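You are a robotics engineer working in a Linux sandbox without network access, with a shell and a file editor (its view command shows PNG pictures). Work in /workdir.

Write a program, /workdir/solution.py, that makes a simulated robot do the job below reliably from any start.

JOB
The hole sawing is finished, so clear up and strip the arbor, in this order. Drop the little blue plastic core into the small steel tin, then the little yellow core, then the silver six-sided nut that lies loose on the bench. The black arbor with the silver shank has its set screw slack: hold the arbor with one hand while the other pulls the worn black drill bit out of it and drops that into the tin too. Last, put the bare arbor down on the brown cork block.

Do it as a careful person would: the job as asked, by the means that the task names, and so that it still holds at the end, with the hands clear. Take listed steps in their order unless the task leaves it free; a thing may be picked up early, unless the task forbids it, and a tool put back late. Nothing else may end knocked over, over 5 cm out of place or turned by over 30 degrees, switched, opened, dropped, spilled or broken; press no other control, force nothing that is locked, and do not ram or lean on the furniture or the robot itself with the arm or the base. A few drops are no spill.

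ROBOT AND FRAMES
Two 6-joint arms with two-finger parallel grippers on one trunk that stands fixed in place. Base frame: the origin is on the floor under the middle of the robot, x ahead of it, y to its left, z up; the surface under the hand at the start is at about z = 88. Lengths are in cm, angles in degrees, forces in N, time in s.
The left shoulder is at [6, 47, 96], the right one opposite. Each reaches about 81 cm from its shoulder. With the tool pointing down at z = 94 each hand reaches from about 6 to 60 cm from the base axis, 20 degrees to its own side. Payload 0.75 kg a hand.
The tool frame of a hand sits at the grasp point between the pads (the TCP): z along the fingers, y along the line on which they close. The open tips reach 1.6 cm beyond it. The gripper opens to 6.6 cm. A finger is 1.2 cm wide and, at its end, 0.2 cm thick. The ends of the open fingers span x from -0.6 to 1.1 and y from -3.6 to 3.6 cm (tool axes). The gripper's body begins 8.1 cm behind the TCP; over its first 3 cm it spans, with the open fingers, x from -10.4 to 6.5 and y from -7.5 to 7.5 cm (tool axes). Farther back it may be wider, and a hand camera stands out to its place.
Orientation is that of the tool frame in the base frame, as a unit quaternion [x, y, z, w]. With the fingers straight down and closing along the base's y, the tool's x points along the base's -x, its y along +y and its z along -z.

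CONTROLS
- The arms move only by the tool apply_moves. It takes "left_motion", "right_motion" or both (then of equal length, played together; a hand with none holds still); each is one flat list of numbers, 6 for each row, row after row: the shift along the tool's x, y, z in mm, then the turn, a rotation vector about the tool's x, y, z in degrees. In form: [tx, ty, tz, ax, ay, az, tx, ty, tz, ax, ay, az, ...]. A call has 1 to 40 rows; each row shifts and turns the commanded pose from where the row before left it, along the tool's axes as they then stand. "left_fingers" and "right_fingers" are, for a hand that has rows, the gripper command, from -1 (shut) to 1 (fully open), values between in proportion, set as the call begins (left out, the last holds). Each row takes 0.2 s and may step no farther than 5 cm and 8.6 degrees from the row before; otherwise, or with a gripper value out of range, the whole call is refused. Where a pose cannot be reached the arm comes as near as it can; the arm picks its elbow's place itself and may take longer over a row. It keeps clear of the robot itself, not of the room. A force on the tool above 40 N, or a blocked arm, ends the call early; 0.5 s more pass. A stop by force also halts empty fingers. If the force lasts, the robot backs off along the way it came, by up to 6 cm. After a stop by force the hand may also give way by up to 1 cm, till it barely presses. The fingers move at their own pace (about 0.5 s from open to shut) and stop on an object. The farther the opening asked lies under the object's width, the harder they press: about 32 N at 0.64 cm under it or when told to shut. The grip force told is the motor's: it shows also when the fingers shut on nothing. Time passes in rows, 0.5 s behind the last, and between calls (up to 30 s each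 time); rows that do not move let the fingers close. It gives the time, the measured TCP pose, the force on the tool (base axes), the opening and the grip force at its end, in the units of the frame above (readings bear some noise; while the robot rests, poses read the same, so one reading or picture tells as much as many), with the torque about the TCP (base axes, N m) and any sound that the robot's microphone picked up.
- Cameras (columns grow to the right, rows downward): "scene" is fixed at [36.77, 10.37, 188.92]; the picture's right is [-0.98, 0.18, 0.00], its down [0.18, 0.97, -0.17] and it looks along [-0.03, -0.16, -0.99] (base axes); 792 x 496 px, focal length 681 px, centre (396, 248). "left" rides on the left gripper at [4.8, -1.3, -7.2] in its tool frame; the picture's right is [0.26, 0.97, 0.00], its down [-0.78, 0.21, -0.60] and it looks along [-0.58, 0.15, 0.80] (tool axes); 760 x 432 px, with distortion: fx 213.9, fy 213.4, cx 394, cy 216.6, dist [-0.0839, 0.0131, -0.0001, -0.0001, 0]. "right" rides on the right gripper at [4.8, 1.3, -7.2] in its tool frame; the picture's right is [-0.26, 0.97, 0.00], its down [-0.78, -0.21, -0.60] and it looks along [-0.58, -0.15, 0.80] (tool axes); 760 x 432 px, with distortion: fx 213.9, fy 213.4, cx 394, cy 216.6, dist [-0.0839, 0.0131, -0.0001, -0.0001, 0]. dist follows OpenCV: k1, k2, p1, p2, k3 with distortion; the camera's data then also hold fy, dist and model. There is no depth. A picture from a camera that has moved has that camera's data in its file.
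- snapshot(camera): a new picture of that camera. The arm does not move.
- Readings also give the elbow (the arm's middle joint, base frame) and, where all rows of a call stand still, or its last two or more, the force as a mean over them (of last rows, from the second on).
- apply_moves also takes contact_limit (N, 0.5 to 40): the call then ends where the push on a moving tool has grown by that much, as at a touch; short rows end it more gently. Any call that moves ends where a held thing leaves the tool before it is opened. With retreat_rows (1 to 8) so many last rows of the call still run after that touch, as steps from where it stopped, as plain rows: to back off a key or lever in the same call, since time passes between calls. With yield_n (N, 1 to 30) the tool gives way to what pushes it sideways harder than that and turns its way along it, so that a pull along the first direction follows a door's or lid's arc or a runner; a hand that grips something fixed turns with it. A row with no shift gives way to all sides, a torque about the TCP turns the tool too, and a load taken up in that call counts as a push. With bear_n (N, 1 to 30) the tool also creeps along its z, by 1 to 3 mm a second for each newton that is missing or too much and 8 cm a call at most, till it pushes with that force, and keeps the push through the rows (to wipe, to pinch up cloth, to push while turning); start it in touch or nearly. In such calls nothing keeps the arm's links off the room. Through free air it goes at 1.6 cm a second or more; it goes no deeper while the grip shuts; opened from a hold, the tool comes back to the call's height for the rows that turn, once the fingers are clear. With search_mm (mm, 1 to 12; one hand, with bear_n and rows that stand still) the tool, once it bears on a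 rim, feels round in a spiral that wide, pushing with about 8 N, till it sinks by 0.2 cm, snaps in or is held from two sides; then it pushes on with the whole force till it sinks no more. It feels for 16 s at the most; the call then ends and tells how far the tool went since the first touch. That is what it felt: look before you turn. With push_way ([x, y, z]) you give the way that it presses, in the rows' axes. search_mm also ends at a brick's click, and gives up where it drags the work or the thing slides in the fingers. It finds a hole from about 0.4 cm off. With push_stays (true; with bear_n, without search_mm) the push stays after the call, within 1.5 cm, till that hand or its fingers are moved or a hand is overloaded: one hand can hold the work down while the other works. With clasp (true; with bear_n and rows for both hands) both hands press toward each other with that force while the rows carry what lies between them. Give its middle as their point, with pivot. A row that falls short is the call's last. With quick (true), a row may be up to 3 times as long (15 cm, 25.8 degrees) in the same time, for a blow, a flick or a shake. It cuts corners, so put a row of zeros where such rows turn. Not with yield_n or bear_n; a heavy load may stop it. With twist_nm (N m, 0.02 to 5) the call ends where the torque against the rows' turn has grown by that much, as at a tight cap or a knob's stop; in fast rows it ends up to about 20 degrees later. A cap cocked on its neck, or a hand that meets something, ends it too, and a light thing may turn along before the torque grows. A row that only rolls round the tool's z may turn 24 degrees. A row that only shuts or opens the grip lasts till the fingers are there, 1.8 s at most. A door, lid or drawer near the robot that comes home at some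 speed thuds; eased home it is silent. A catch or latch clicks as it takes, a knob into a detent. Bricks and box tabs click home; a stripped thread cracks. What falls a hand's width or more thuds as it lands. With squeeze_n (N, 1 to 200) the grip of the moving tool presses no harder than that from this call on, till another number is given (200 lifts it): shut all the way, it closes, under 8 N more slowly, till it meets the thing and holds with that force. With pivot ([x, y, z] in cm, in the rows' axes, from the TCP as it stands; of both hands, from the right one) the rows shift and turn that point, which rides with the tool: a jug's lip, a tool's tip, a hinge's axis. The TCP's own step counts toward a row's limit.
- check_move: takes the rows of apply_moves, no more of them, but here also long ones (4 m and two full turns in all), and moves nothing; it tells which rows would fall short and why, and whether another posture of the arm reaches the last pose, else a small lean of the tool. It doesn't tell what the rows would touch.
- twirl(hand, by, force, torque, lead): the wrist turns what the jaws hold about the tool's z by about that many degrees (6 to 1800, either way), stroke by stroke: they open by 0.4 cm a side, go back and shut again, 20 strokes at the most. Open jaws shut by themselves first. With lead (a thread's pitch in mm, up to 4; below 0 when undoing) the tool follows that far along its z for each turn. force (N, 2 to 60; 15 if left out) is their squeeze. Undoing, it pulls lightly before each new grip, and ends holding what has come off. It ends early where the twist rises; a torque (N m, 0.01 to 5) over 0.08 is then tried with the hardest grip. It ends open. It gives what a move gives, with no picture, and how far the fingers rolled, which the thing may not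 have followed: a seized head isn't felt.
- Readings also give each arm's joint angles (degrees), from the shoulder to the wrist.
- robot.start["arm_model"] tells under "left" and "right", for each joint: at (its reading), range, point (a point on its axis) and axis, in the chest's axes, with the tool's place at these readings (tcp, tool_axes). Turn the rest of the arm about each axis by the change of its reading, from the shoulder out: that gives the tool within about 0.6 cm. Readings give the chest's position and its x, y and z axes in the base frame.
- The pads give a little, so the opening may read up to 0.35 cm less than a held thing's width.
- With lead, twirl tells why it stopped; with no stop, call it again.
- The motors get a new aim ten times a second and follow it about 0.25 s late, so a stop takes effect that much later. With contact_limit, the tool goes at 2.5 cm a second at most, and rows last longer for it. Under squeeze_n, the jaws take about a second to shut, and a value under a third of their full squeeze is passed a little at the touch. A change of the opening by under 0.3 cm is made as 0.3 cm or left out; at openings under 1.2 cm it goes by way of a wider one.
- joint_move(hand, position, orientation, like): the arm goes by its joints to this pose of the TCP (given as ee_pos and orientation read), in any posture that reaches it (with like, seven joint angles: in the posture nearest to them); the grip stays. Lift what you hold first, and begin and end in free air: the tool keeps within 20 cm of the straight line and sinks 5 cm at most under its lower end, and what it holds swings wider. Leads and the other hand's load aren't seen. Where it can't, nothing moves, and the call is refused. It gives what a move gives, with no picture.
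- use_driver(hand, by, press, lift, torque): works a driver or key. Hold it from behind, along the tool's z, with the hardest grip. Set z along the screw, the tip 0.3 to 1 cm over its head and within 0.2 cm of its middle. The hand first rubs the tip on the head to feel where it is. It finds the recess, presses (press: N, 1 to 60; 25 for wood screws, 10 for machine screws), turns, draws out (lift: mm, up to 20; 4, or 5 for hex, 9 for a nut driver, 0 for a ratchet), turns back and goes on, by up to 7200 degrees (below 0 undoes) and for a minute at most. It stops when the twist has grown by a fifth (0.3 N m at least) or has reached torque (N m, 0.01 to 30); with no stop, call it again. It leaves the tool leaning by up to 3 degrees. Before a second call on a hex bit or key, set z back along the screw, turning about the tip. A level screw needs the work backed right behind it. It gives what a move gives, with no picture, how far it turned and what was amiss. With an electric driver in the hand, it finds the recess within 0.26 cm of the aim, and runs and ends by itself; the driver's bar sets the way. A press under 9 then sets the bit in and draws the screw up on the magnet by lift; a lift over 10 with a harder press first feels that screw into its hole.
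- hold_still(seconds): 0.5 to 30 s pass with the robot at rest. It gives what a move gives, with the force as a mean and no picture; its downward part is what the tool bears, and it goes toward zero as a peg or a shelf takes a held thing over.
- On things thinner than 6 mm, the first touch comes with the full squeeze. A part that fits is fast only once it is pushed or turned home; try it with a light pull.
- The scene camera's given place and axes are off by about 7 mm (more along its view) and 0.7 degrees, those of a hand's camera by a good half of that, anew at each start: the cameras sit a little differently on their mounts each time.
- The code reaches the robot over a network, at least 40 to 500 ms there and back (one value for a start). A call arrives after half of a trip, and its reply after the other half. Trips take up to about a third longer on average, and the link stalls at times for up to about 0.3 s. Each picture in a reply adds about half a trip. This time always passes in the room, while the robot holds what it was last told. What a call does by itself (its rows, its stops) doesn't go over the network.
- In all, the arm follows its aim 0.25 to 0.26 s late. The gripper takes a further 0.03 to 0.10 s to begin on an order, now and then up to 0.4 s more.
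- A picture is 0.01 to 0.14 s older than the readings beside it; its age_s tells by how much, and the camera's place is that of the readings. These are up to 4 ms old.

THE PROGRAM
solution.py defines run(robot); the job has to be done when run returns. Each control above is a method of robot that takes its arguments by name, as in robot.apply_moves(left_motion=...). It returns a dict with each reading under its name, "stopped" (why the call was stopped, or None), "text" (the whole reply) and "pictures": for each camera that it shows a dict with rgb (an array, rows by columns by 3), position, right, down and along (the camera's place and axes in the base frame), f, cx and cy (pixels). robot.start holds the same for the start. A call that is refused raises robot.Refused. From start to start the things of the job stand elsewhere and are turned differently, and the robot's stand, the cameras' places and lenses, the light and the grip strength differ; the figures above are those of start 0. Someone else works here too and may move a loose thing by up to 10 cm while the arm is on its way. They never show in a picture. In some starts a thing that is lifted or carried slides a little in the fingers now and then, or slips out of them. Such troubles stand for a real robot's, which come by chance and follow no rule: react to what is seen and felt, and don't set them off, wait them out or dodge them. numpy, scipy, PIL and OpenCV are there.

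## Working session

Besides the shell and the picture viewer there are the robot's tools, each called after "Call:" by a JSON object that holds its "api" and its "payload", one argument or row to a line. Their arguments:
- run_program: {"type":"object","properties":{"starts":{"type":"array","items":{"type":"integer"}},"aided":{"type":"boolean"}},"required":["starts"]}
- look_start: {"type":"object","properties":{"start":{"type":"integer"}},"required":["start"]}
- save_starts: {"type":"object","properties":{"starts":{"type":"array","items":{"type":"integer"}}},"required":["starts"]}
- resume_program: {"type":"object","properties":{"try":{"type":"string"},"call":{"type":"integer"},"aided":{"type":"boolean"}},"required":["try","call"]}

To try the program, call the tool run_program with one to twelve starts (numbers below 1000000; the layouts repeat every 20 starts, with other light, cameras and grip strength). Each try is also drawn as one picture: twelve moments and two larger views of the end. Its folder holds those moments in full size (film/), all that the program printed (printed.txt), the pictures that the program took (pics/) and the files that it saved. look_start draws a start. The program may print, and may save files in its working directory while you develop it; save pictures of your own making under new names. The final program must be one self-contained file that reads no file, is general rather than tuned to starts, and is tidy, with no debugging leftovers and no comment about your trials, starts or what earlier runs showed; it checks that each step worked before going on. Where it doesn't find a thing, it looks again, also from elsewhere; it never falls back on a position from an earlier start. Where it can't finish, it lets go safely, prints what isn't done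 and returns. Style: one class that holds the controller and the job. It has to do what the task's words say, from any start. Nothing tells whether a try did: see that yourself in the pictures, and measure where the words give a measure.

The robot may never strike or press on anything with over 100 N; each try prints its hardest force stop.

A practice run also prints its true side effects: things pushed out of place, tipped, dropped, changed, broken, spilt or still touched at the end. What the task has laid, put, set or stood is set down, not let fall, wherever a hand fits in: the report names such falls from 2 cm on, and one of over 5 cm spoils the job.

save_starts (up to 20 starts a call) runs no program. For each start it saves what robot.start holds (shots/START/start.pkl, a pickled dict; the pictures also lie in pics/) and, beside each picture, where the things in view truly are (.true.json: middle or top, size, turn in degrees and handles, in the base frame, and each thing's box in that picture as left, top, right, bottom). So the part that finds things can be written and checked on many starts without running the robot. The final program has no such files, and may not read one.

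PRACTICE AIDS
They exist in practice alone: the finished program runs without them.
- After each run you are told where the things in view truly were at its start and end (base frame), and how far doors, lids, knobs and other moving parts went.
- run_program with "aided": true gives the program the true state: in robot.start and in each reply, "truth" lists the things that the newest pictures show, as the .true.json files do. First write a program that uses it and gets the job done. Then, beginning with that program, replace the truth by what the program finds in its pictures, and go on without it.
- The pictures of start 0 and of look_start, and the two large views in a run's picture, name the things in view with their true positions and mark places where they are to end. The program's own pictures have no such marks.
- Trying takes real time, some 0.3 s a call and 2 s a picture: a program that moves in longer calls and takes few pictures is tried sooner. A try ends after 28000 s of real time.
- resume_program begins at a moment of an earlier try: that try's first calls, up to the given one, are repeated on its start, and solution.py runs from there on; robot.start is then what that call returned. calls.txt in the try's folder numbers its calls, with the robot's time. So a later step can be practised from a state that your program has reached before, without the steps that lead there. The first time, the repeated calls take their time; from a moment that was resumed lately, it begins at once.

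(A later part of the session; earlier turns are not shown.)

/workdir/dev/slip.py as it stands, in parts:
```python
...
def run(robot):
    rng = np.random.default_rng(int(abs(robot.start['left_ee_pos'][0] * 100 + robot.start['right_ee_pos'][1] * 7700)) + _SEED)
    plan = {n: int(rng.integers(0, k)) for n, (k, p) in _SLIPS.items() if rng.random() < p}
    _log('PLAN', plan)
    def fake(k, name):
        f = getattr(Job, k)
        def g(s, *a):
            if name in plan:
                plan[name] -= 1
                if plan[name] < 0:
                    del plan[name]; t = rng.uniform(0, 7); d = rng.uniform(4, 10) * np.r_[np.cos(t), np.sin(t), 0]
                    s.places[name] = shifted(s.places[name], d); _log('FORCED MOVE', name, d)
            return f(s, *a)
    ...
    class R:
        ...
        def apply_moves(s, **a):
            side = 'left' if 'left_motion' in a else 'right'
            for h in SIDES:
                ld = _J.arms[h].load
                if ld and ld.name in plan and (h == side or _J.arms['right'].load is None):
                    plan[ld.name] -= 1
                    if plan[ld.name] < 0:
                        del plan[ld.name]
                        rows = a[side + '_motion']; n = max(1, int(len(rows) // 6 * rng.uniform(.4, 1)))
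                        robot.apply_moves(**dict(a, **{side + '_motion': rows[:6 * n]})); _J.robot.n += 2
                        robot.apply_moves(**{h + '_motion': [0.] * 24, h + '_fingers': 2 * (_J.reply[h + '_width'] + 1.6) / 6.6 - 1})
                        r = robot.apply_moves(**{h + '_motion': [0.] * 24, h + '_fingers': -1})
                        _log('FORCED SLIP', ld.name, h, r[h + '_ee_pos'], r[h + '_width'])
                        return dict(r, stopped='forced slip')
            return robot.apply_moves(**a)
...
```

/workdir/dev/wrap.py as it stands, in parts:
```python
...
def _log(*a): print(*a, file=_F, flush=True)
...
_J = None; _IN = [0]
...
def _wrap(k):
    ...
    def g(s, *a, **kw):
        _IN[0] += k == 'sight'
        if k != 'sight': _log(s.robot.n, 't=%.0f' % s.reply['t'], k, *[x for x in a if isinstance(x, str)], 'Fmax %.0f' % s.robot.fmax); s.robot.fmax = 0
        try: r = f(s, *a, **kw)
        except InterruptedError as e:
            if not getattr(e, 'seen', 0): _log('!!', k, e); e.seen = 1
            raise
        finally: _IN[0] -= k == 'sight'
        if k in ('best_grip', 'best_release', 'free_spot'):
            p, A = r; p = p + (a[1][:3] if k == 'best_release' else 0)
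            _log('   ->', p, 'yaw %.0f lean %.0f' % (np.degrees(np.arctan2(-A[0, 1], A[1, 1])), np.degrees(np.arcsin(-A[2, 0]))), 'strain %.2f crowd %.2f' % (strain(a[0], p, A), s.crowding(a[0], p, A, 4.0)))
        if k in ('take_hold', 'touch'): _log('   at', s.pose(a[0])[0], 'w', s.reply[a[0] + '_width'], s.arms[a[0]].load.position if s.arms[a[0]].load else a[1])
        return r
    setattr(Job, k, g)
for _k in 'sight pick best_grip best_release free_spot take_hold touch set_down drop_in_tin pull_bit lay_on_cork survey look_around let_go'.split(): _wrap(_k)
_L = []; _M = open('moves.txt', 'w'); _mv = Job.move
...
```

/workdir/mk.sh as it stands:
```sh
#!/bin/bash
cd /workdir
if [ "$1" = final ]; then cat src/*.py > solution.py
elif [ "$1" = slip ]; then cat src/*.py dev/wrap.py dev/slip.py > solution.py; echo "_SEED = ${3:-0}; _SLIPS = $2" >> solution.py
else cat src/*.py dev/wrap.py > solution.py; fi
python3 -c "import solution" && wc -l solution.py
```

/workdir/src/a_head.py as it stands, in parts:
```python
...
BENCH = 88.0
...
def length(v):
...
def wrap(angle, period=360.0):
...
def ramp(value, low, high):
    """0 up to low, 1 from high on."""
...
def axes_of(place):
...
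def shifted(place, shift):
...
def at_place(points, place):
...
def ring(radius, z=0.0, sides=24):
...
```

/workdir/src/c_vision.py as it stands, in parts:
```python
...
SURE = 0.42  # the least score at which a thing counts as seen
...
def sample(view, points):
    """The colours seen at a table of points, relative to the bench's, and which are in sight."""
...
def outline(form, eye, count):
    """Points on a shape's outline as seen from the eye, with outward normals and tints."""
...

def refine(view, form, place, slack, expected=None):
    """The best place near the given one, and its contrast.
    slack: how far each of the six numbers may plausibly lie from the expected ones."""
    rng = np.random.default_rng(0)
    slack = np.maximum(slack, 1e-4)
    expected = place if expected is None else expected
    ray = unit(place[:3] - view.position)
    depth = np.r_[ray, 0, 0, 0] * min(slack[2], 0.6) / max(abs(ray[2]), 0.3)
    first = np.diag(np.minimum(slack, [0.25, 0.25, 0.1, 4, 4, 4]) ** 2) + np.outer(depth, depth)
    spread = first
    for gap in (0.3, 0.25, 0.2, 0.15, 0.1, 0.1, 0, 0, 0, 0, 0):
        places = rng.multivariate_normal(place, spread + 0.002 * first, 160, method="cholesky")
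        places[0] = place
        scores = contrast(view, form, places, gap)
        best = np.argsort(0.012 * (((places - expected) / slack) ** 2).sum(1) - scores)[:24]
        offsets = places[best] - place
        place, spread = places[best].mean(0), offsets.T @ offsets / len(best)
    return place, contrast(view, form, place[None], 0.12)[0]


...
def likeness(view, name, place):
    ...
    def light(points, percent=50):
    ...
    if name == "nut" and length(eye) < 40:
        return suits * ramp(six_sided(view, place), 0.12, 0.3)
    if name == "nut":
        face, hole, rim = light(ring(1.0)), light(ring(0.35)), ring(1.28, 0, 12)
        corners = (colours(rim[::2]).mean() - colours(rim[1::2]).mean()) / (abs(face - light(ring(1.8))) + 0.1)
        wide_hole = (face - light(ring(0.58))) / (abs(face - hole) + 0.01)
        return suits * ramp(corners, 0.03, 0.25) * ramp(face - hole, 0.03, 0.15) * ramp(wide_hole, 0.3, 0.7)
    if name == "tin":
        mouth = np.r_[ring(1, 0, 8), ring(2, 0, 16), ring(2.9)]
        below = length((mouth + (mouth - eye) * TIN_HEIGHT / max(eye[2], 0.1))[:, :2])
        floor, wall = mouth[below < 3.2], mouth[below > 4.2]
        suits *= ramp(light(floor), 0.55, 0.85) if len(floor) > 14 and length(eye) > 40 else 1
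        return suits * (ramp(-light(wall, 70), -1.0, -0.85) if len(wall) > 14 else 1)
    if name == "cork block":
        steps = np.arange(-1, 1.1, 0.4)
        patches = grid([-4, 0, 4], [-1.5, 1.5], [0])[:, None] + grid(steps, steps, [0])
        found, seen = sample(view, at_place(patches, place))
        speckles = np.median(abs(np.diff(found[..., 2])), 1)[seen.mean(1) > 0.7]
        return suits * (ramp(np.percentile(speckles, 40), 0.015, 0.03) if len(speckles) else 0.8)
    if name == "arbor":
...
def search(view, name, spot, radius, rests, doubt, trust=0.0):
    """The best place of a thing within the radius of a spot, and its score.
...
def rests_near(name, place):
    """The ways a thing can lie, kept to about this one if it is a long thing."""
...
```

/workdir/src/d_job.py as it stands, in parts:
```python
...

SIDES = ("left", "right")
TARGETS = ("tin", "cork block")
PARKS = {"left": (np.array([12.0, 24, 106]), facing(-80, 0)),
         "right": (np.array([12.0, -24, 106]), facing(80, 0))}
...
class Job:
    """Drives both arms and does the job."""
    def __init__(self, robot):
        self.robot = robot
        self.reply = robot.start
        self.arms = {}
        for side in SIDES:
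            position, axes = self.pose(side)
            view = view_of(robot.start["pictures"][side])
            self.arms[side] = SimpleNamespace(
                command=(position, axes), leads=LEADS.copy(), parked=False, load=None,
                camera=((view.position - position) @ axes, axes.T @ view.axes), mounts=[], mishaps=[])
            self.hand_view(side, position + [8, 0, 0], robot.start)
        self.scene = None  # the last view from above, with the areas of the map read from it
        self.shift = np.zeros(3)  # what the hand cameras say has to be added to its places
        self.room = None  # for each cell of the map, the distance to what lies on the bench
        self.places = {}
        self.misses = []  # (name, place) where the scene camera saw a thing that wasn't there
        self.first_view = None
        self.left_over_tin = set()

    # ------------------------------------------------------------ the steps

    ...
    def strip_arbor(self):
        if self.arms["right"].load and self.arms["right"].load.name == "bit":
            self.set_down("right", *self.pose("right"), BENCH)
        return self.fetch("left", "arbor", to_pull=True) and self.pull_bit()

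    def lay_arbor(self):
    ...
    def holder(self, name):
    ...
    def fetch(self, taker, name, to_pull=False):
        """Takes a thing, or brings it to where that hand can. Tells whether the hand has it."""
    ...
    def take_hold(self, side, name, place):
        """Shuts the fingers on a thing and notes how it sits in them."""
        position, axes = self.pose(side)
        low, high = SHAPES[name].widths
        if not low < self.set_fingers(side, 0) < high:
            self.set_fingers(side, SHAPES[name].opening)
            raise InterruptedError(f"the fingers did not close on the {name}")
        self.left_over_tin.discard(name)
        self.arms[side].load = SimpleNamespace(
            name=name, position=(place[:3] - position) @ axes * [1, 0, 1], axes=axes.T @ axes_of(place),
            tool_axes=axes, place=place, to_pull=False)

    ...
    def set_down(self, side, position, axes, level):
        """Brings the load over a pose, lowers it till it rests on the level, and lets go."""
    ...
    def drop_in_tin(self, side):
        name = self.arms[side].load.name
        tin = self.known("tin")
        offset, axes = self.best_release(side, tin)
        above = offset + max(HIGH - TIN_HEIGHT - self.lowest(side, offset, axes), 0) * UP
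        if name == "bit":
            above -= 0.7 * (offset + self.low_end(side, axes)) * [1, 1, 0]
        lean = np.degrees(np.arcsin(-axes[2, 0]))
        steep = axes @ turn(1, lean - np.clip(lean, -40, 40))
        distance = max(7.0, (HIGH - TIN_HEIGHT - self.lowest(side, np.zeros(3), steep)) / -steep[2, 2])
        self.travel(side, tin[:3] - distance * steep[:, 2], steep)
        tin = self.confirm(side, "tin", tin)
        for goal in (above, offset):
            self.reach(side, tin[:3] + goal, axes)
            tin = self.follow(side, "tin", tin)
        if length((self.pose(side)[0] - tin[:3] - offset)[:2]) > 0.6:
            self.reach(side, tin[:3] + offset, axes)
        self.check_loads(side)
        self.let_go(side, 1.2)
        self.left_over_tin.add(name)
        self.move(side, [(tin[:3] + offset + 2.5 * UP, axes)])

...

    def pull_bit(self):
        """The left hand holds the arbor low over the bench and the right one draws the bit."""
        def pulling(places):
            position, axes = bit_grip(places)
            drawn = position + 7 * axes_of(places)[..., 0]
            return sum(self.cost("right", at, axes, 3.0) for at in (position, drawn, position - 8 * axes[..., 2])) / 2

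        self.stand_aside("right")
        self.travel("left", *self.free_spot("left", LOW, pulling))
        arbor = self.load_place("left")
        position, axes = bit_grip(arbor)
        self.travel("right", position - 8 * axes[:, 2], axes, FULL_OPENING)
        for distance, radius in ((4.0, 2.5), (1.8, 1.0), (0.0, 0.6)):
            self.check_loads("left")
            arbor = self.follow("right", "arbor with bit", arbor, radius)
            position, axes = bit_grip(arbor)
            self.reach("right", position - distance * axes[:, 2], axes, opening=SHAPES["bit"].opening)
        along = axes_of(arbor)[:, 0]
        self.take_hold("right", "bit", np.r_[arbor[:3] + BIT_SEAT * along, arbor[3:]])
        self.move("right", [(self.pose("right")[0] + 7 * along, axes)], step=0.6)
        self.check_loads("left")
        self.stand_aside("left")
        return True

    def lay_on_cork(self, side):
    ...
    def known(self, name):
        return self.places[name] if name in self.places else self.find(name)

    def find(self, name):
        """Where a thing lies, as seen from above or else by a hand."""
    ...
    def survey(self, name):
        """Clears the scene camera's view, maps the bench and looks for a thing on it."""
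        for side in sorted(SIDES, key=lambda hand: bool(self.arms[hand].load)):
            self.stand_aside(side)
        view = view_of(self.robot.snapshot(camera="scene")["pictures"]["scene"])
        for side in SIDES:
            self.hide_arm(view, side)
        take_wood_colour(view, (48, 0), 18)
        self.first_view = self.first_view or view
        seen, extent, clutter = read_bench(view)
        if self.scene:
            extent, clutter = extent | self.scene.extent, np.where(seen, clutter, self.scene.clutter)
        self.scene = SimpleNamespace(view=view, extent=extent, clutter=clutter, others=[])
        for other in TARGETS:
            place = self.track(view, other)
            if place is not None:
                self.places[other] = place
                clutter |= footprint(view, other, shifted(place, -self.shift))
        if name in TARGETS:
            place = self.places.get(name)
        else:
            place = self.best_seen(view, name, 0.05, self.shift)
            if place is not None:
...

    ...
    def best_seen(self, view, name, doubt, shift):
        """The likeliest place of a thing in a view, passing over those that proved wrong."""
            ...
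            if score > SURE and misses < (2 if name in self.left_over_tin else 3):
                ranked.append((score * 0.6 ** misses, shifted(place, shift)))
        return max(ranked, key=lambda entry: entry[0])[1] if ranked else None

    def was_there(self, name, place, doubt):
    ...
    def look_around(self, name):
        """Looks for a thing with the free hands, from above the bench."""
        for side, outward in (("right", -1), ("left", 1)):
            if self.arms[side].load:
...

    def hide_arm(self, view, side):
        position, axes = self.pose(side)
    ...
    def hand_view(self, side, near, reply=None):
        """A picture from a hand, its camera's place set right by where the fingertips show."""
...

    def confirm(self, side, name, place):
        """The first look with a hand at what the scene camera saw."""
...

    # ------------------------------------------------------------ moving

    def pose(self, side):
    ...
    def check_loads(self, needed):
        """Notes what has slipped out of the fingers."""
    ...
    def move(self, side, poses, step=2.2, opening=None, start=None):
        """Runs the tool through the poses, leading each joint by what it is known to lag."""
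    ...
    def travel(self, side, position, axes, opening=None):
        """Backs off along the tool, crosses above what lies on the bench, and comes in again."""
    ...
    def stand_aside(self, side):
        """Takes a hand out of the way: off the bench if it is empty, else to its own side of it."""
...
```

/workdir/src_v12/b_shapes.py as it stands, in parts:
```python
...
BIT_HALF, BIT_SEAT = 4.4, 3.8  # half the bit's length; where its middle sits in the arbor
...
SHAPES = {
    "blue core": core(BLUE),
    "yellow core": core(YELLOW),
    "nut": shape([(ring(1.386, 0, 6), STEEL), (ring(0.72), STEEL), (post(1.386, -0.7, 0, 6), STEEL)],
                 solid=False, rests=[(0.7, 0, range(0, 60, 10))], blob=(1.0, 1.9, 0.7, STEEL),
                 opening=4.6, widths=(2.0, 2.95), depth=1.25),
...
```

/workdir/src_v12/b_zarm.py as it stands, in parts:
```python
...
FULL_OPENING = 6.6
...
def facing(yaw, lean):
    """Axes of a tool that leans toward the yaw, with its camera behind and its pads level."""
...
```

View /tmp/a.png

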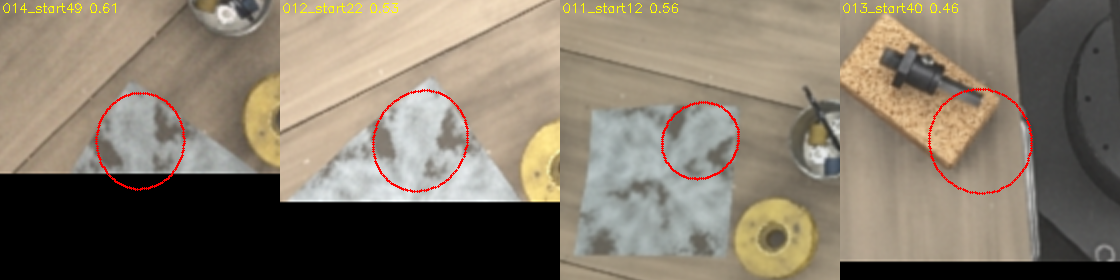

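```bash
cd /workdir && python3 - <<'E'
p='src/c_vision.py';s=open(p).read()
s=s.replace('''        mouth = np.r_[ring(1, 0, 8), ring(2, 0, 16), ring(2.9)]
''','''        mouth = np.r_[ring(1, 0, 8), ring(2, 0, 16), ring(2.9)]
''')
s=s.replace("suits *= ramp(light(floor), 0.55, 0.85) if","suits *= ramp(light(floor, 80), 0.6, 0.9) if")
s=s.replace('''def refine(view, form, place, slack, expected=None):''','''def in_sight(view, form, place):
    """The share of an outline that a view shows."""
    points, _, _ = outline(form, (view.position - place[:3]) @ axes_of(place), 60)
    return sample(view, at_place(points, place)[None])[1].mean()


def refine(view, form, place, slack, expected=None):''')
open(p,'w').write(s)

p='src/d_job.py';s=open(p).read()
# ---- strip
s=s.replace('''        if self.arms["right"].load and self.arms["right"].load.name == "bit":
            self.set_down("right", *self.pose("right"), BENCH)
        return self.fetch("left", "arbor", to_pull=True) and self.pull_bit()
''','''        if self.holder("bit") and self.holder("arbor"):
            return self.draw_bit()
        if self.holder("bit"):  # the arbor has slipped, and may hang on it
            self.set_down("right", *self.pose("right"), BENCH)
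        elif self.bit_gripped and self.survey("bit") is not None:
            return True
        elif self.fetch("left", "arbor", to_pull=True):
            self.grip_bit()
        return False
''')
s=s.replace('''    def pull_bit(self):
        """The left hand holds the arbor low over the bench and the right one draws the bit."""''','''    def grip_bit(self):
        """The left hand holds the arbor low over the bench and the right one takes the bit's end."""''')
s=s.replace('''        along = axes_of(arbor)[:, 0]
        self.take_hold("right", "bit", np.r_[arbor[:3] + BIT_SEAT * along, arbor[3:]])
        self.move("right", [(self.pose("right")[0] + 7 * along, axes)], step=0.6)
        self.check_loads("left")
        self.stand_aside("left")
        return True
''','''        self.take_hold("right", "bit", shifted(arbor, BIT_SEAT * axes_of(arbor)[:, 0]))
        self.bit_gripped = True

    def draw_bit(self):
        """Tells whether the bit has come out, with the arbor still in the other hand."""
        load = self.arms["right"].load
        start, along = load.tool_position, axes_of(load.place)[:, 0]
        self.move("right", [(start + 7 * along, load.tool_axes)], step=0.6)
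        self.check_loads("left")
        return (self.pose("right")[0] - start) @ along > 5.5
''')
s=s.replace("            tool_axes=axes, place=place, to_pull=False)","            tool_position=position, tool_axes=axes, place=place, to_pull=False)")
s=s.replace("        self.left_over_tin = set()\n","        self.left_over_tin = set()\n        self.bit_gripped = False\n")
s=s.replace('''        name = self.arms[side].load.name
        tin = self.known("tin")
''','''        name = self.arms[side].load.name
        self.stand_aside(OTHER[side])
        tin = self.known("tin")
''')
s=s.replace('SIDES = ("left", "right")\n','SIDES = ("left", "right")\nOTHER = {"left": "right", "right": "left"}\n')
# ---- known
s=s.replace('''        return self.places[name] if name in self.places else self.find(name)
''','''        if name not in self.places:
            self.places[name] = self.find(name)
        return self.places[name]
''')
# ---- look around: best of all views
s=s.replace('''        return max(ranked, key=lambda entry: entry[0])[1] if ranked else None
''','''        return max(ranked, key=lambda fit: fit[1], default=(None, 0))
''')
s=s.replace("ranked.append((score * 0.6 ** misses, shifted(place, shift)))","ranked.append((shifted(place, shift), score * 0.6 ** misses))")
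s=s.replace("place = self.best_seen(view, name, 0.05, self.shift)","place, _ = self.best_seen(view, name, 0.05, self.shift)")
old=s[s.index('        for side, outward in (("right", -1), ("left", 1)):'):s.index('    def hide_arm')]
new='''        best = (None, 0)
        for side, outward in (("right", -1), ("left", 1)):
            for x, y, yaw in ((30, 30, 20), (42, 28, 0), (36, 16, 35), (28, 4, 60)):
                if best[1] > 0.7:
                    break
                self.travel(side, np.array([x, outward * y, BENCH + 16]), facing(-outward * yaw, 0), FULL_OPENING)
                view = self.hand_view(side, np.array([x + 8, outward * y]))
                best = max(best, self.best_seen(view, name, 0.8, np.zeros(3)), key=lambda fit: fit[1])
            self.stand_aside(side)
        return best[0]

'''
s=s.replace(old,new).replace("Looks for a thing with the free hands, from above the bench.","Looks for a thing with the empty hands, from above the bench.")
# ---- confirm / follow / sight
old=s[s.index('    def confirm(self'):s.index('    # ------------------------------------------------------------ moving')]
new='''    def confirm(self, side, name, near):
        """The first look with a hand at what the scene camera saw."""
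        seen_at = shifted(near, -self.shift)
        place = self.sight(self.hand_view(side, near), name, near, 4.2, rests_near(name, near), 0.8, 0)
        if place is None:
            self.places.pop(name, None)
            self.misses.append((name, seen_at))
            raise InterruptedError(f"the {side} hand does not see the {name} where it was")
        self.misses += [(what, at) for what, at in self.scene.others
                        if what == name and length((at - seen_at)[:2]) > 3]
        self.scene.others = [entry for entry in self.scene.others if entry[0] != name]
        change = (place - near)[:3] * [1, 1, 0]
        if name not in TARGETS and length(self.shift + change) < 3.5:
            self.shift = self.shift + change
            for other in self.places.keys() - {name}:
                self.places[other] = shifted(self.places[other], change)
        return place

    def follow(self, side, name, near, radius=1.2):
        """Another look at a thing from nearer by."""
        view = self.hand_view(side, near)
        if name in TARGETS and in_sight(view, SHAPES[name], near) < 0.4:
            return near
        held = name == "arbor with bit"
        upright = name == "tin" or name.endswith("core") and abs(near[4]) < 45
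        pitch = near[4] if held else min((rest[1] for rest in SHAPES[name].rests), key=lambda it: abs(it - near[4]))
        rests = [(near[2] - BENCH, pitch, near[3] + np.array([0] if upright else [-8, -4, 0, 4, 8]))]
        place = self.sight(view, name, near, radius, rests, 0.25 if name == "bit" else 0.8, 0 if held else 0.75)
        if place is None:
            raise InterruptedError(f"the {side} hand has lost sight of the {name}")
        return place

    def sight(self, view, name, near, radius, rests, doubt, trust):
        place, score = search(view, name, near, radius, rests, doubt, trust)
        if score < SURE or abs(place[2] - near[2]) > 2.5 * doubt or length((place - near)[:2]) > 1.2 * radius + 1.2:
            return None
        self.places[name] = place
        return place

'''
s=s.replace(old,new)
open(p,'w').write(s)
p='dev/wrap.py';s=open(p).read()
s=s.replace("drop_in_tin pull_bit lay_on_cork","drop_in_tin grip_bit draw_bit lay_on_cork")
s=s.replace("        if k != 'sight': _log","        if k not in ('sight', 'confirm', 'follow'): _log").replace("for _k in 'sight pick","for _k in 'sight confirm follow pick")
open(p,'w').write(s)
E
./mk.sh; cat dev/t_sur2.py; export OMP_NUM_THREADS=1; time python3 dev/t_sur2.py "tin" | tail -22
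```

```text
1301 solution.py
from t_sur import *
from multiprocessing import Pool
cv2.setNumThreads(1)
names=sys.argv[1].split(',')
def one(i):
    v,T=load(i);T['arbor']=T['arbor with bit'];T['bit']=T['arbor'];seen,ext,cl=read_bench(v);area=widen(ext,1)&(widen(cl,1.5)|(names==["nut"]));out=[]
    for n in names:
        t0=time.time();t=T[n]
        for k,(pl,sc) in enumerate(find_all(v,n,area,.05)):
            c=pl[:3]-UP*{'tin':3,'cork block':1.5}.get(n,0)
            ok=np.linalg.norm(project(v,c)-t['uv'])/6<(2.5 if n in('tin','cork block','arbor') else .8)
            if n=='arbor': ok&=abs(wrap(pl[3]+90))<8
            if 'core' in n: ok&=abs(pl[4])<45
            out.append((i,n,k,ok,pl,sc,time.time()-t0))
    return out
if __name__=='__main__':
    O=sum(Pool(2).map(one,range(60)),[]);pickle.dump(O,open('/tmp/O.pkl','wb'))
    for n in names:
        a=[o for o in O if o[1]==n]
        if not a: continue
        print(n,'missing',sorted(set(range(60))-{o[0] for o in a if o[3]}),'notfirst',sorted(set(range(60))-{o[0] for o in a if o[3] and o[2]==0}),'time %.1f'%max(o[6] for o in a))
        print('  true',sorted((round(float(o[5]),2),o[0],o[2]) for o in a if o[3])[:8]);print('  false',sorted((round(float(o[5]),2),o[0]) for o in a if not o[3])[::-1][:10])
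tin missing [] notfirst [8, 12, 18, 24, 31, 41, 42, 47, 49] time 0.8
  true [(0.59, 7, 0), (0.61, 37, 0), (0.64, 51, 0), (0.66, 15, 0), (0.67, 11, 0), (0.67, 32, 0), (0.68, 18, 1), (0.68, 34, 0)]
  false [(0.98, 42), (0.97, 24), (0.96, 12), (0.95, 18), (0.94, 41), (0.92, 8), (0.85, 31), (0.84, 49), (0.84, 23), (0.83, 47)]
real	0m25.791s
user	0m46.907s
sys	0m0.932s
```

```bash
cd /workdir && python3 - <<'E'
p='/workdir/dev/slip.py';s=open(p).read()
s=s.replace("    _log('PLAN', plan)\n","""    if '_MODES' in globals(): plan.update(_MODES[min(_MODES, key=lambda k: abs(k - robot.start['left_ee_pos'][0] - robot.start['right_ee_pos'][1]))] if isinstance(_MODES, dict) else _MODES[int(rng.integers(len(_MODES)))])
    _log('PLAN', plan); anyside = []
    _db = Job.draw_bit
    def db(s):
        if plan.pop('arbor@draw', 0): plan['arbor'] = 0; anyside.append(1)
        if plan.pop('bit@draw', 0): plan['bit'] = 0
        r = _db(s)
        if plan.pop('arbor@after', 0): plan['arbor'] = 0
        return r
    Job.draw_bit = db
""")
s=s.replace("(h == side or _J.arms['right'].load is None)","(h == side or anyside or _J.arms['right'].load is None)").replace("rng.uniform(.4, 1)","rng.uniform(.2, 1)")
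open(p,'w').write(s)
E
./mk.sh slip "{}; _MODES=[{'arbor@draw':1},{'bit@draw':1},{'arbor@after':1,'bit':1}]" 1
python3 - <<'E'
import pickle,numpy as np
for i in range(40,60):
    st=pickle.load(open(f'/workdir/shots/{i}/start.pkl','rb'))
    rng=np.random.default_rng(int(abs(st['left_ee_pos'][0]*100+st['right_ee_pos'][1]*7700))+1)
    print(i,int(rng.integers(3)),end='; ')
E
```

```text
1349 solution.py
40 2; 41 0; 42 2; 43 0; 44 0; 45 1; 46 1; 47 1; 48 0; 49 1; 50 2; 51 1; 52 2; 53 0; 54 1; 55 2; 56 1; 57 0; 58 2; 59 0; 
```

Call:
{"api": "run_program", "payload": {
  "starts": [51,52,53,54,55,57],
  "aided": true
}}

```text
start 51: the program ran to its end; ended at 302 s after 163 calls; force stops 0; side effects: none; picture: runs/015_start51/film.png
truly, at the start (base frame, cm): plastic core offcut middle [29.9, 4.8, 89.0], turned 68.0 degrees; small tin middle [61.7, -7.8, 91.0], turned 108.0 degrees; plastic core offcut middle [45.0, 12.8, 89.0], turned -96.0 degrees; arbor nut middle [33.7, 15.6, 88.3], turned 138.0 degrees; drill arbor middle [45.0, 6.0, 89.4], turned 0.0 degrees; worn pilot drill bit middle [45.0, 1.7, 90.2], turned 0.0 degrees; sanding block middle [38.3, 26.9, 89.5], turned 158.0 degrees; arbor set screw middle [45.0, 5.5, 90.9], turned to 540.0 degrees (shut 0.0, open 540.0); steel washer middle [55.0, 15.0, 88.1], turned -90.0 degrees; steel washer middle [55.0, 7.6, 88.1], turned -90.0 degrees; steel washer middle [56.2, 11.3, 88.1], turned -90.0 degrees; ball bearing middle [55.0, 34.0, 88.5], turned -90.0 degrees; loose bearing's inner race middle [55.0, 34.0, 88.5], turned to -0.0 degrees (shut 0.0, open 360.0); nut middle [60.4, -9.2, 88.8], turned 128.0 degrees; nut middle [61.1, -6.0, 88.8], turned 108.0 degrees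; yellow carriage wheel middle [60.0, -19.0, 89.5], turned 0.0 degrees
truly, at the end (base frame, cm): plastic core offcut middle [60.0, -7.6, 89.4], turned -27.0 degrees; small tin middle [62.0, -8.0, 91.0], turned 107.0 degrees; plastic core offcut middle [63.5, -6.3, 89.4], turned 62.0 degrees; arbor nut middle [62.0, -9.5, 89.3], turned 116.0 degrees; drill arbor middle [38.2, 27.2, 92.3], turned 67.0 degrees; worn pilot drill bit middle [62.2, -8.5, 91.5], turned 99.0 degrees; sanding block middle [38.4, 26.9, 89.5], turned 158.0 degrees; arbor set screw middle [39.1, 27.7, 93.6], turned to 539.9 degrees (shut 0.0, open 540.0)
truly, parts that move: arbor set screw turns from 0 (shut) to 540 (open) degrees: 540 at the start, 539.9 to 540 on the way, 539.9 at the end; loose bearing's inner race turns from 0 (shut) to 360 (open) degrees: -0 at the start, -0 to -0 on the way, -0 at the end; fixings drawer slides from 0 (shut) to 340 (open) mm: 0 at the start, 0 to 0 on the way, 0 at the end; bit drawer slides from 0 (shut) to 340 (open) mm: 0 at the start, 0 to 0 on the way, 0 at the end; sanding disc turns from 0 (shut) to 360 (open) degrees: 0 at the start, 0 to 0 on the way, 0 at the end; fitted bearing's inner race turns from 0 (shut) to 360 (open) degrees: -0 at the start, -0 to -0 on the way, -0 at the end
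Trying again: the right hand has lost sight of the tin
Trying again: forced slip

start 52: the program ran to its end; ended at 816 s after 359 calls; force stops 7, the hardest at 48 N; side effects: none; picture: runs/015_start52/film.png
truly, at the start (base frame, cm): plastic core offcut middle [29.6, -21.6, 89.0], turned 53.0 degrees; small tin middle [49.9, -26.0, 91.0], turned 68.0 degrees; plastic core offcut middle [26.1, -1.7, 89.0], turned 16.0 degrees; arbor nut middle [37.2, -12.3, 88.3], turned -24.0 degrees; drill arbor middle [45.0, -4.0, 89.4], turned 0.0 degrees; worn pilot drill bit middle [45.0, -8.3, 90.2], turned 0.0 degrees; sanding block middle [40.7, 26.4, 89.5], turned -44.0 degrees; nut middle [48.0, -26.3, 88.8], turned 88.0 degrees; arbor set screw middle [45.0, -4.5, 90.9], turned to 540.0 degrees (shut 0.0, open 540.0); nut middle [50.6, -24.3, 88.8], turned 68.0 degrees; nut middle [51.1, -27.5, 88.8], turned 108.0 degrees; steel washer middle [55.0, 5.0, 88.1], turned -90.0 degrees; steel washer middle [56.2, 1.3, 88.1], turned -90.0 degrees; steel washer middle [55.0, -2.4, 88.1], turned -90.0 degrees; yellow carriage wheel middle [60.0, -29.0, 89.5], turned 0.0 degrees; ball bearing middle [55.0, 24.0, 88.5], turned -90.0 degrees
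truly, at the end (base frame, cm): plastic core offcut middle [50.6, -26.0, 89.3], turned -80.0 degrees; small tin middle [49.9, -26.0, 91.0], turned 68.0 degrees; plastic core offcut middle [48.9, -27.9, 89.3], turned 138.0 degrees; arbor nut middle [48.3, -23.7, 89.6], turned -143.0 degrees; drill arbor middle [35.3, 24.1, 89.3], turned 152.0 degrees; worn pilot drill bit middle [50.5, -26.5, 91.7], turned -135.0 degrees; sanding block middle [42.7, 25.2, 89.5], turned -41.0 degrees; arbor set screw middle [34.0, 23.3, 89.4], turned to 540.0 degrees (shut 0.0, open 540.0); nut middle [48.0, -26.2, 88.8], turned 88.0 degrees; nut middle [50.7, -23.9, 88.8], turned 67.0 degrees; nut middle [51.2, -27.8, 88.8], turned 107.0 degrees; fixings drawer middle [43.8, -26.0, 74.9], slid to 0.0 (shut 0.0, open 34.0); bit drawer middle [43.8, 26.0, 74.9], slid to 0.0 (shut 0.0, open 34.0)
truly, parts that move: arbor set screw turns from 0 (shut) to 540 (open) degrees: 540 at the start, 540 to 540 on the way, 540 at the end; fixings drawer slides from 0 (shut) to 340 (open) mm: 0 at the start, 0 to 0 on the way, 0 at the end; bit drawer slides from 0 (shut) to 340 (open) mm: 0 at the start, 0 to 0 on the way, 0 at the end; loose bearing's inner race turns from 0 (shut) to 360 (open) degrees: -0 at the start, -0 to -0 on the way, -0 at the end; drill vice handle turns from 0 (shut) to 1800 (open) degrees: 0 at the start, 0 to 0 on the way, 0 at the end; fitted bearing's inner race turns from 0 (shut) to 360 (open) degrees: -0 at the start, -0 to -0 on the way, -0 at the end
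Trying again: the right hand has lost sight of the yellow core
Trying again: the fingers did not close on the bit
The arbor slipped out of the left hand.
Trying again: the left hand is empty
The bit slipped out of the right hand.
Trying again: the right hand is empty
Trying again: the fingers did not close on the bit
Trying again: the left hand does not see the arbor where it was
Trying again: the left hand does not see the arbor where it was
Trying again: stopped in row 2 (left hand): the force on the tool passed its limit at 40 N (the readings are from after the stop); the commanded pose is now the measured one
Trying again: stopped in row 3 (left hand): the force on the tool passed its limit at 40 N (the readings are from after the stop); the commanded pose is now the measured one
Trying again: the left hand has lost sight of the arbor
Trying again: the left hand has lost sight of the arbor
Trying again: stopped in row 3 (left hand): the force on the tool passed its limit at 48 N (the readings are from after the stop); the commanded pose is now the measured one
Trying again: the left hand has lost sight of the arbor
Trying again: stopped in row 2 (left hand): the force on the tool passed its limit at 47 N (the readings are from after the stop); the commanded pose is now the measured one
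Trying again: the left hand has lost sight of the arbor
Trying again: stopped in row 3 (left hand): the force on the tool passed its limit at 40 N (the readings are from after the stop); the commanded pose is now the measured one
Trying again: stopped in row 3 (left hand): the force on the tool passed its limit at 40 N (the readings are from after the stop); the commanded pose is now the measured one
Trying again: stopped in row 3 (left hand): the force on the tool passed its limit at 40 N (the readings are from after the stop); the commanded pose is now the measured one
Trying again: the left hand has lost sight of the arbor
Giving up: too many tries. Not done: the arbor is not on the cork block.

start 53: the program ran to its end; ended at 330 s after 224 calls; force stops 0; side effects: none; picture: runs/015_start53/film.png
truly, at the start (base frame, cm): plastic core offcut middle [48.1, -18.9, 89.0], turned -16.0 degrees; small tin middle [54.4, -32.2, 91.0], turned -174.0 degrees; plastic core offcut middle [56.0, -14.2, 89.0], turned -79.0 degrees; arbor nut middle [36.3, 6.2, 88.3], turned 63.0 degrees; drill arbor middle [50.0, -9.0, 89.4], turned 0.0 degrees; worn pilot drill bit middle [50.0, -13.3, 90.2], turned 0.0 degrees; sanding block middle [52.1, 13.6, 89.5], turned -74.0 degrees; arbor set screw middle [50.0, -9.5, 90.9], turned to 540.0 degrees (shut 0.0, open 540.0); nut middle [52.5, -32.4, 88.8], turned -174.0 degrees; nut middle [55.2, -30.5, 88.8], turned -134.0 degrees; nut middle [55.5, -33.7, 88.8], turned -154.0 degrees; steel washer middle [60.0, -7.4, 88.1], turned -90.0 degrees; steel washer middle [60.0, 0.0, 88.1], turned -90.0 degrees; steel washer middle [61.2, -3.7, 88.1], turned -90.0 degrees; loose bearing's inner race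 middle [60.0, 19.0, 88.5], turned to -0.0 degrees (shut 0.0, open 360.0); ball bearing middle [60.0, 19.0, 88.5], turned -90.0 degrees
truly, at the end (base frame, cm): plastic core offcut middle [53.2, -30.5, 89.3], turned -19.0 degrees; small tin middle [54.4, -32.2, 91.0], turned -174.0 degrees; plastic core offcut middle [52.3, -32.4, 90.1], turned -25.0 degrees; arbor nut middle [53.7, -34.3, 89.6], turned 129.0 degrees; drill arbor middle [51.6, 13.6, 92.3], turned 24.0 degrees; worn pilot drill bit middle [55.6, -33.0, 93.0], turned 30.0 degrees; sanding block middle [51.9, 13.4, 89.5], turned -74.0 degrees; arbor set screw middle [52.5, 13.3, 93.6], turned to 540.0 degrees (shut 0.0, open 540.0)
truly, parts that move: arbor set screw turns from 0 (shut) to 540 (open) degrees: 540 at the start, 540 to 540 on the way, 540 at the end; loose bearing's inner race turns from 0 (shut) to 360 (open) degrees: -0 at the start, -0 to -0 on the way, -0 at the end; fixings drawer slides from 0 (shut) to 340 (open) mm: 0 at the start, 0 to 0 on the way, 0 at the end; bit drawer slides from 0 (shut) to 340 (open) mm: 0 at the start, 0 to 0 on the way, 0 at the end; drill vice handle turns from 0 (shut) to 1800 (open) degrees: 0 at the start, 0 to 0 on the way, 0 at the end; sander switch turns from -13 (shut) to 13 (open) degrees: -13 at the start, -13 to -13 on the way, -13 at the end
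The arbor slipped out of the left hand.
Trying again: forced slip

start 54: the program ran to its end; ended at 244 s after 151 calls; force stops 0; side effects: none; picture: runs/015_start54/film.png
truly, at the start (base frame, cm): plastic core offcut middle [23.5, -17.0, 89.0], turned -97.0 degrees; small tin middle [50.0, -24.5, 91.0], turned 165.0 degrees; plastic core offcut middle [40.5, 0.7, 89.0], turned 115.0 degrees; arbor nut middle [24.1, 10.4, 88.3], turned -10.0 degrees; drill arbor middle [45.0, -4.0, 89.4], turned 0.0 degrees; worn pilot drill bit middle [45.0, -8.3, 90.2], turned 0.0 degrees; sanding block middle [34.8, 8.9, 89.5], turned -5.0 degrees; arbor set screw middle [45.0, -4.5, 90.9], turned to 540.0 degrees (shut 0.0, open 540.0); nut middle [48.2, -24.0, 88.8], turned 165.0 degrees; steel washer middle [55.0, 5.0, 88.1], turned -90.0 degrees; nut middle [51.3, -23.2, 88.8], turned -155.0 degrees; nut middle [50.5, -26.3, 88.8], turned -175.0 degrees; steel washer middle [55.0, -2.4, 88.1], turned -90.0 degrees; steel washer middle [56.2, 1.3, 88.1], turned -90.0 degrees; loose bearing's inner race middle [55.0, 24.0, 88.5], turned to -0.0 degrees (shut 0.0, open 360.0); ball bearing middle [55.0, 24.0, 88.5], turned -90.0 degrees
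truly, at the end (base frame, cm): plastic core offcut middle [47.8, -24.1, 90.2], turned 55.0 degrees; small tin middle [50.0, -24.5, 91.0], turned 165.0 degrees; plastic core offcut middle [49.7, -25.3, 90.1], turned 103.0 degrees; arbor nut middle [47.9, -25.0, 91.5], turned -77.0 degrees; drill arbor middle [34.6, 8.5, 92.4], turned 83.0 degrees; worn pilot drill bit middle [49.9, -24.0, 91.5], turned 93.0 degrees; sanding block middle [34.8, 8.9, 89.5], turned -5.0 degrees; arbor set screw middle [35.2, 8.4, 93.9], turned to 540.0 degrees (shut 0.0, open 540.0); nut middle [50.5, -26.3, 88.8], turned -175.0 degrees; nut middle [51.3, -23.2, 88.8], turned -155.0 degrees; bit drawer middle [43.8, 26.0, 74.9], slid to 0.0 (shut 0.0, open 34.0); fixings drawer middle [43.8, -26.0, 74.9], slid to 0.0 (shut 0.0, open 34.0)
truly, parts that move: arbor set screw turns from 0 (shut) to 540 (open) degrees: 540 at the start, 540 to 540 on the way, 540 at the end; loose bearing's inner race turns from 0 (shut) to 360 (open) degrees: -0 at the start, -0 to -0 on the way, -0 at the end; fixings drawer slides from 0 (shut) to 340 (open) mm: 0 at the start, 0 to 0 on the way, 0 at the end; bit drawer slides from 0 (shut) to 340 (open) mm: 0 at the start, 0 to 0 on the way, 0 at the end; drill vice handle turns from 0 (shut) to 1800 (open) degrees: 0 at the start, 0 to 0 on the way, 0 at the end
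Trying again: the right hand does not see the yellow core where it was
Trying again: forced slip

start 55: the program ran to its end; ended at 1320 s after 509 calls; force stops 0; side effects: arbor on the floor; picture: runs/015_start55/film.png
truly, at the start (base frame, cm): plastic core offcut middle [36.0, 2.4, 89.0], turned -6.0 degrees; small tin middle [61.4, -16.2, 91.0], turned -72.0 degrees; plastic core offcut middle [50.2, -2.4, 89.0], turned -156.0 degrees; arbor nut middle [46.1, -1.9, 88.3], turned 5.0 degrees; drill arbor middle [55.0, -4.0, 89.4], turned 0.0 degrees; worn pilot drill bit middle [55.0, -8.3, 90.2], turned 0.0 degrees; sanding block middle [54.9, 11.1, 89.5], turned -164.0 degrees; nut middle [59.5, -15.8, 88.8], turned -32.0 degrees; nut middle [62.0, -18.0, 88.8], turned -72.0 degrees; nut middle [62.7, -14.8, 88.8], turned -52.0 degrees; steel washer middle [65.0, 5.0, 88.1], turned -90.0 degrees
truly, at the end (base frame, cm): plastic core offcut middle [61.5, -17.4, 89.3], turned -107.0 degrees; small tin middle [61.2, -17.2, 91.0], turned -72.0 degrees; plastic core offcut middle [60.1, -18.9, 89.3], turned 157.0 degrees; arbor nut middle [60.1, -15.4, 89.5], turned -121.0 degrees; worn pilot drill bit middle [61.7, -16.9, 92.0], turned -90.0 degrees; sanding block middle [54.9, 11.1, 89.5], turned -164.0 degrees
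truly, parts that move: fixings drawer slides from 0 (shut) to 340 (open) mm: 0 at the start, 0 to 0 on the way, 0 at the end; loose bearing's inner race turns from 0 (shut) to 360 (open) degrees: -0 at the start, -0 to -0 on the way, -0 at the end; bit drawer slides from 0 (shut) to 340 (open) mm: 0 at the start, 0 to 0 on the way, 0 at the end; arbor set screw turns from 0 (shut) to 540 (open) degrees: 540 at the start, 540 to 540 on the way, 540 at the end; drill vice handle turns from 0 (shut) to 1800 (open) degrees: 0 at the start, 0 to 0 on the way, 0 at the end; fitted bearing's inner race turns from 0 (shut) to 360 (open) degrees: -0 at the start, -0 to -0 on the way, -0 at the end; press ram slides from 0 (shut) to 60 (open) mm: -0 at the start, -0 to -0 on the way, -0 at the end; drill vice jaw slides from 0 (shut) to 20 (open) mm: 0 at the start, 0 to 0 on the way, 0 at the end
Trying again: the right hand has lost sight of the tin
The arbor slipped out of the left hand.
Trying again: the left hand is empty
The bit slipped out of the right hand.
Trying again: the right hand is empty
Trying again: the right hand does not see the arbor where it was
Trying again: the left hand does not see the arbor where it was
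Trying again: the arbor seems out of reach
Trying again: the left hand does not see the arbor where it was
Trying again: the arbor seems out of reach
Trying again: the left hand does not see the arbor where it was
Trying again: the right hand does not see the arbor where it was
Trying again: the arbor seems out of reach
Trying again: the arbor seems out of reach
Trying again: the left hand does not see the arbor where it was
Trying again: the left hand does not see the arbor where it was
Trying again: the arbor seems out of reach
Trying again: the left hand does not see the arbor where it was
Trying again: the left hand does not see the arbor where it was
Giving up: too many tries. Not done: the arbor is not on the cork block.

start 57: the program ran to its end; ended at 351 s after 208 calls; force stops 0; side effects: none; picture: runs/015_start57/film.png
truly, at the start (base frame, cm): plastic core offcut middle [29.8, 3.5, 89.0], turned -96.0 degrees; small tin middle [51.8, -5.8, 91.0], turned 97.0 degrees; plastic core offcut middle [40.6, -0.7, 89.0], turned 60.0 degrees; arbor nut middle [33.1, 13.2, 88.3], turned 15.0 degrees; drill arbor middle [45.0, 6.0, 89.4], turned 0.0 degrees; worn pilot drill bit middle [45.0, 1.7, 90.2], turned 0.0 degrees; sanding block middle [44.2, 25.2, 89.5], turned -99.0 degrees; arbor set screw middle [45.0, 5.5, 90.9], turned to 540.0 degrees (shut 0.0, open 540.0); nut middle [50.3, -6.9, 88.8], turned 117.0 degrees; nut middle [51.6, -3.9, 88.8], turned 97.0 degrees; nut middle [53.5, -6.5, 88.8], turned 137.0 degrees; steel washer middle [55.0, 15.0, 88.1], turned -90.0 degrees; steel washer middle [55.0, 7.6, 88.1], turned -90.0 degrees; steel washer middle [56.2, 11.3, 88.1], turned -90.0 degrees; yellow carriage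 wheel middle [60.0, -19.0, 89.5], turned 0.0 degrees; fixings drawer middle [43.8, -16.0, 74.9], slid to 0.0 (shut 0.0, open 34.0)
truly, at the end (base frame, cm): plastic core offcut middle [53.3, -4.3, 89.3], turned -20.0 degrees; small tin middle [51.7, -5.8, 91.0], turned 97.0 degrees; plastic core offcut middle [51.7, -5.8, 89.4], turned 89.0 degrees; arbor nut middle [52.2, -7.9, 89.6], turned -74.0 degrees; drill arbor middle [44.2, 25.4, 92.3], turned 171.0 degrees; worn pilot drill bit middle [52.0, -5.0, 91.5], turned 83.0 degrees; sanding block middle [44.2, 25.2, 89.5], turned -99.0 degrees; arbor set screw middle [43.6, 26.1, 93.6], turned to 540.0 degrees (shut 0.0, open 540.0); nut middle [50.0, -6.9, 88.8], turned 118.0 degrees; fixings drawer middle [43.8, -16.0, 74.9], slid to 0.0 (shut 0.0, open 34.0)
truly, parts that move: arbor set screw turns from 0 (shut) to 540 (open) degrees: 540 at the start, 540 to 540 on the way, 540 at the end; fixings drawer slides from 0 (shut) to 340 (open) mm: 0 at the start, 0 to 0 on the way, 0 at the end; loose bearing's inner race turns from 0 (shut) to 360 (open) degrees: -0 at the start, -0 to -0 on the way, -0 at the end; bit drawer slides from 0 (shut) to 340 (open) mm: 0 at the start, 0 to 0 on the way, 0 at the end
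The arbor slipped out of the left hand.
Trying again: forced slip
Trying again: the right hand does not see the bit where it was
Trying again: the right hand does not see the bit where it was
```

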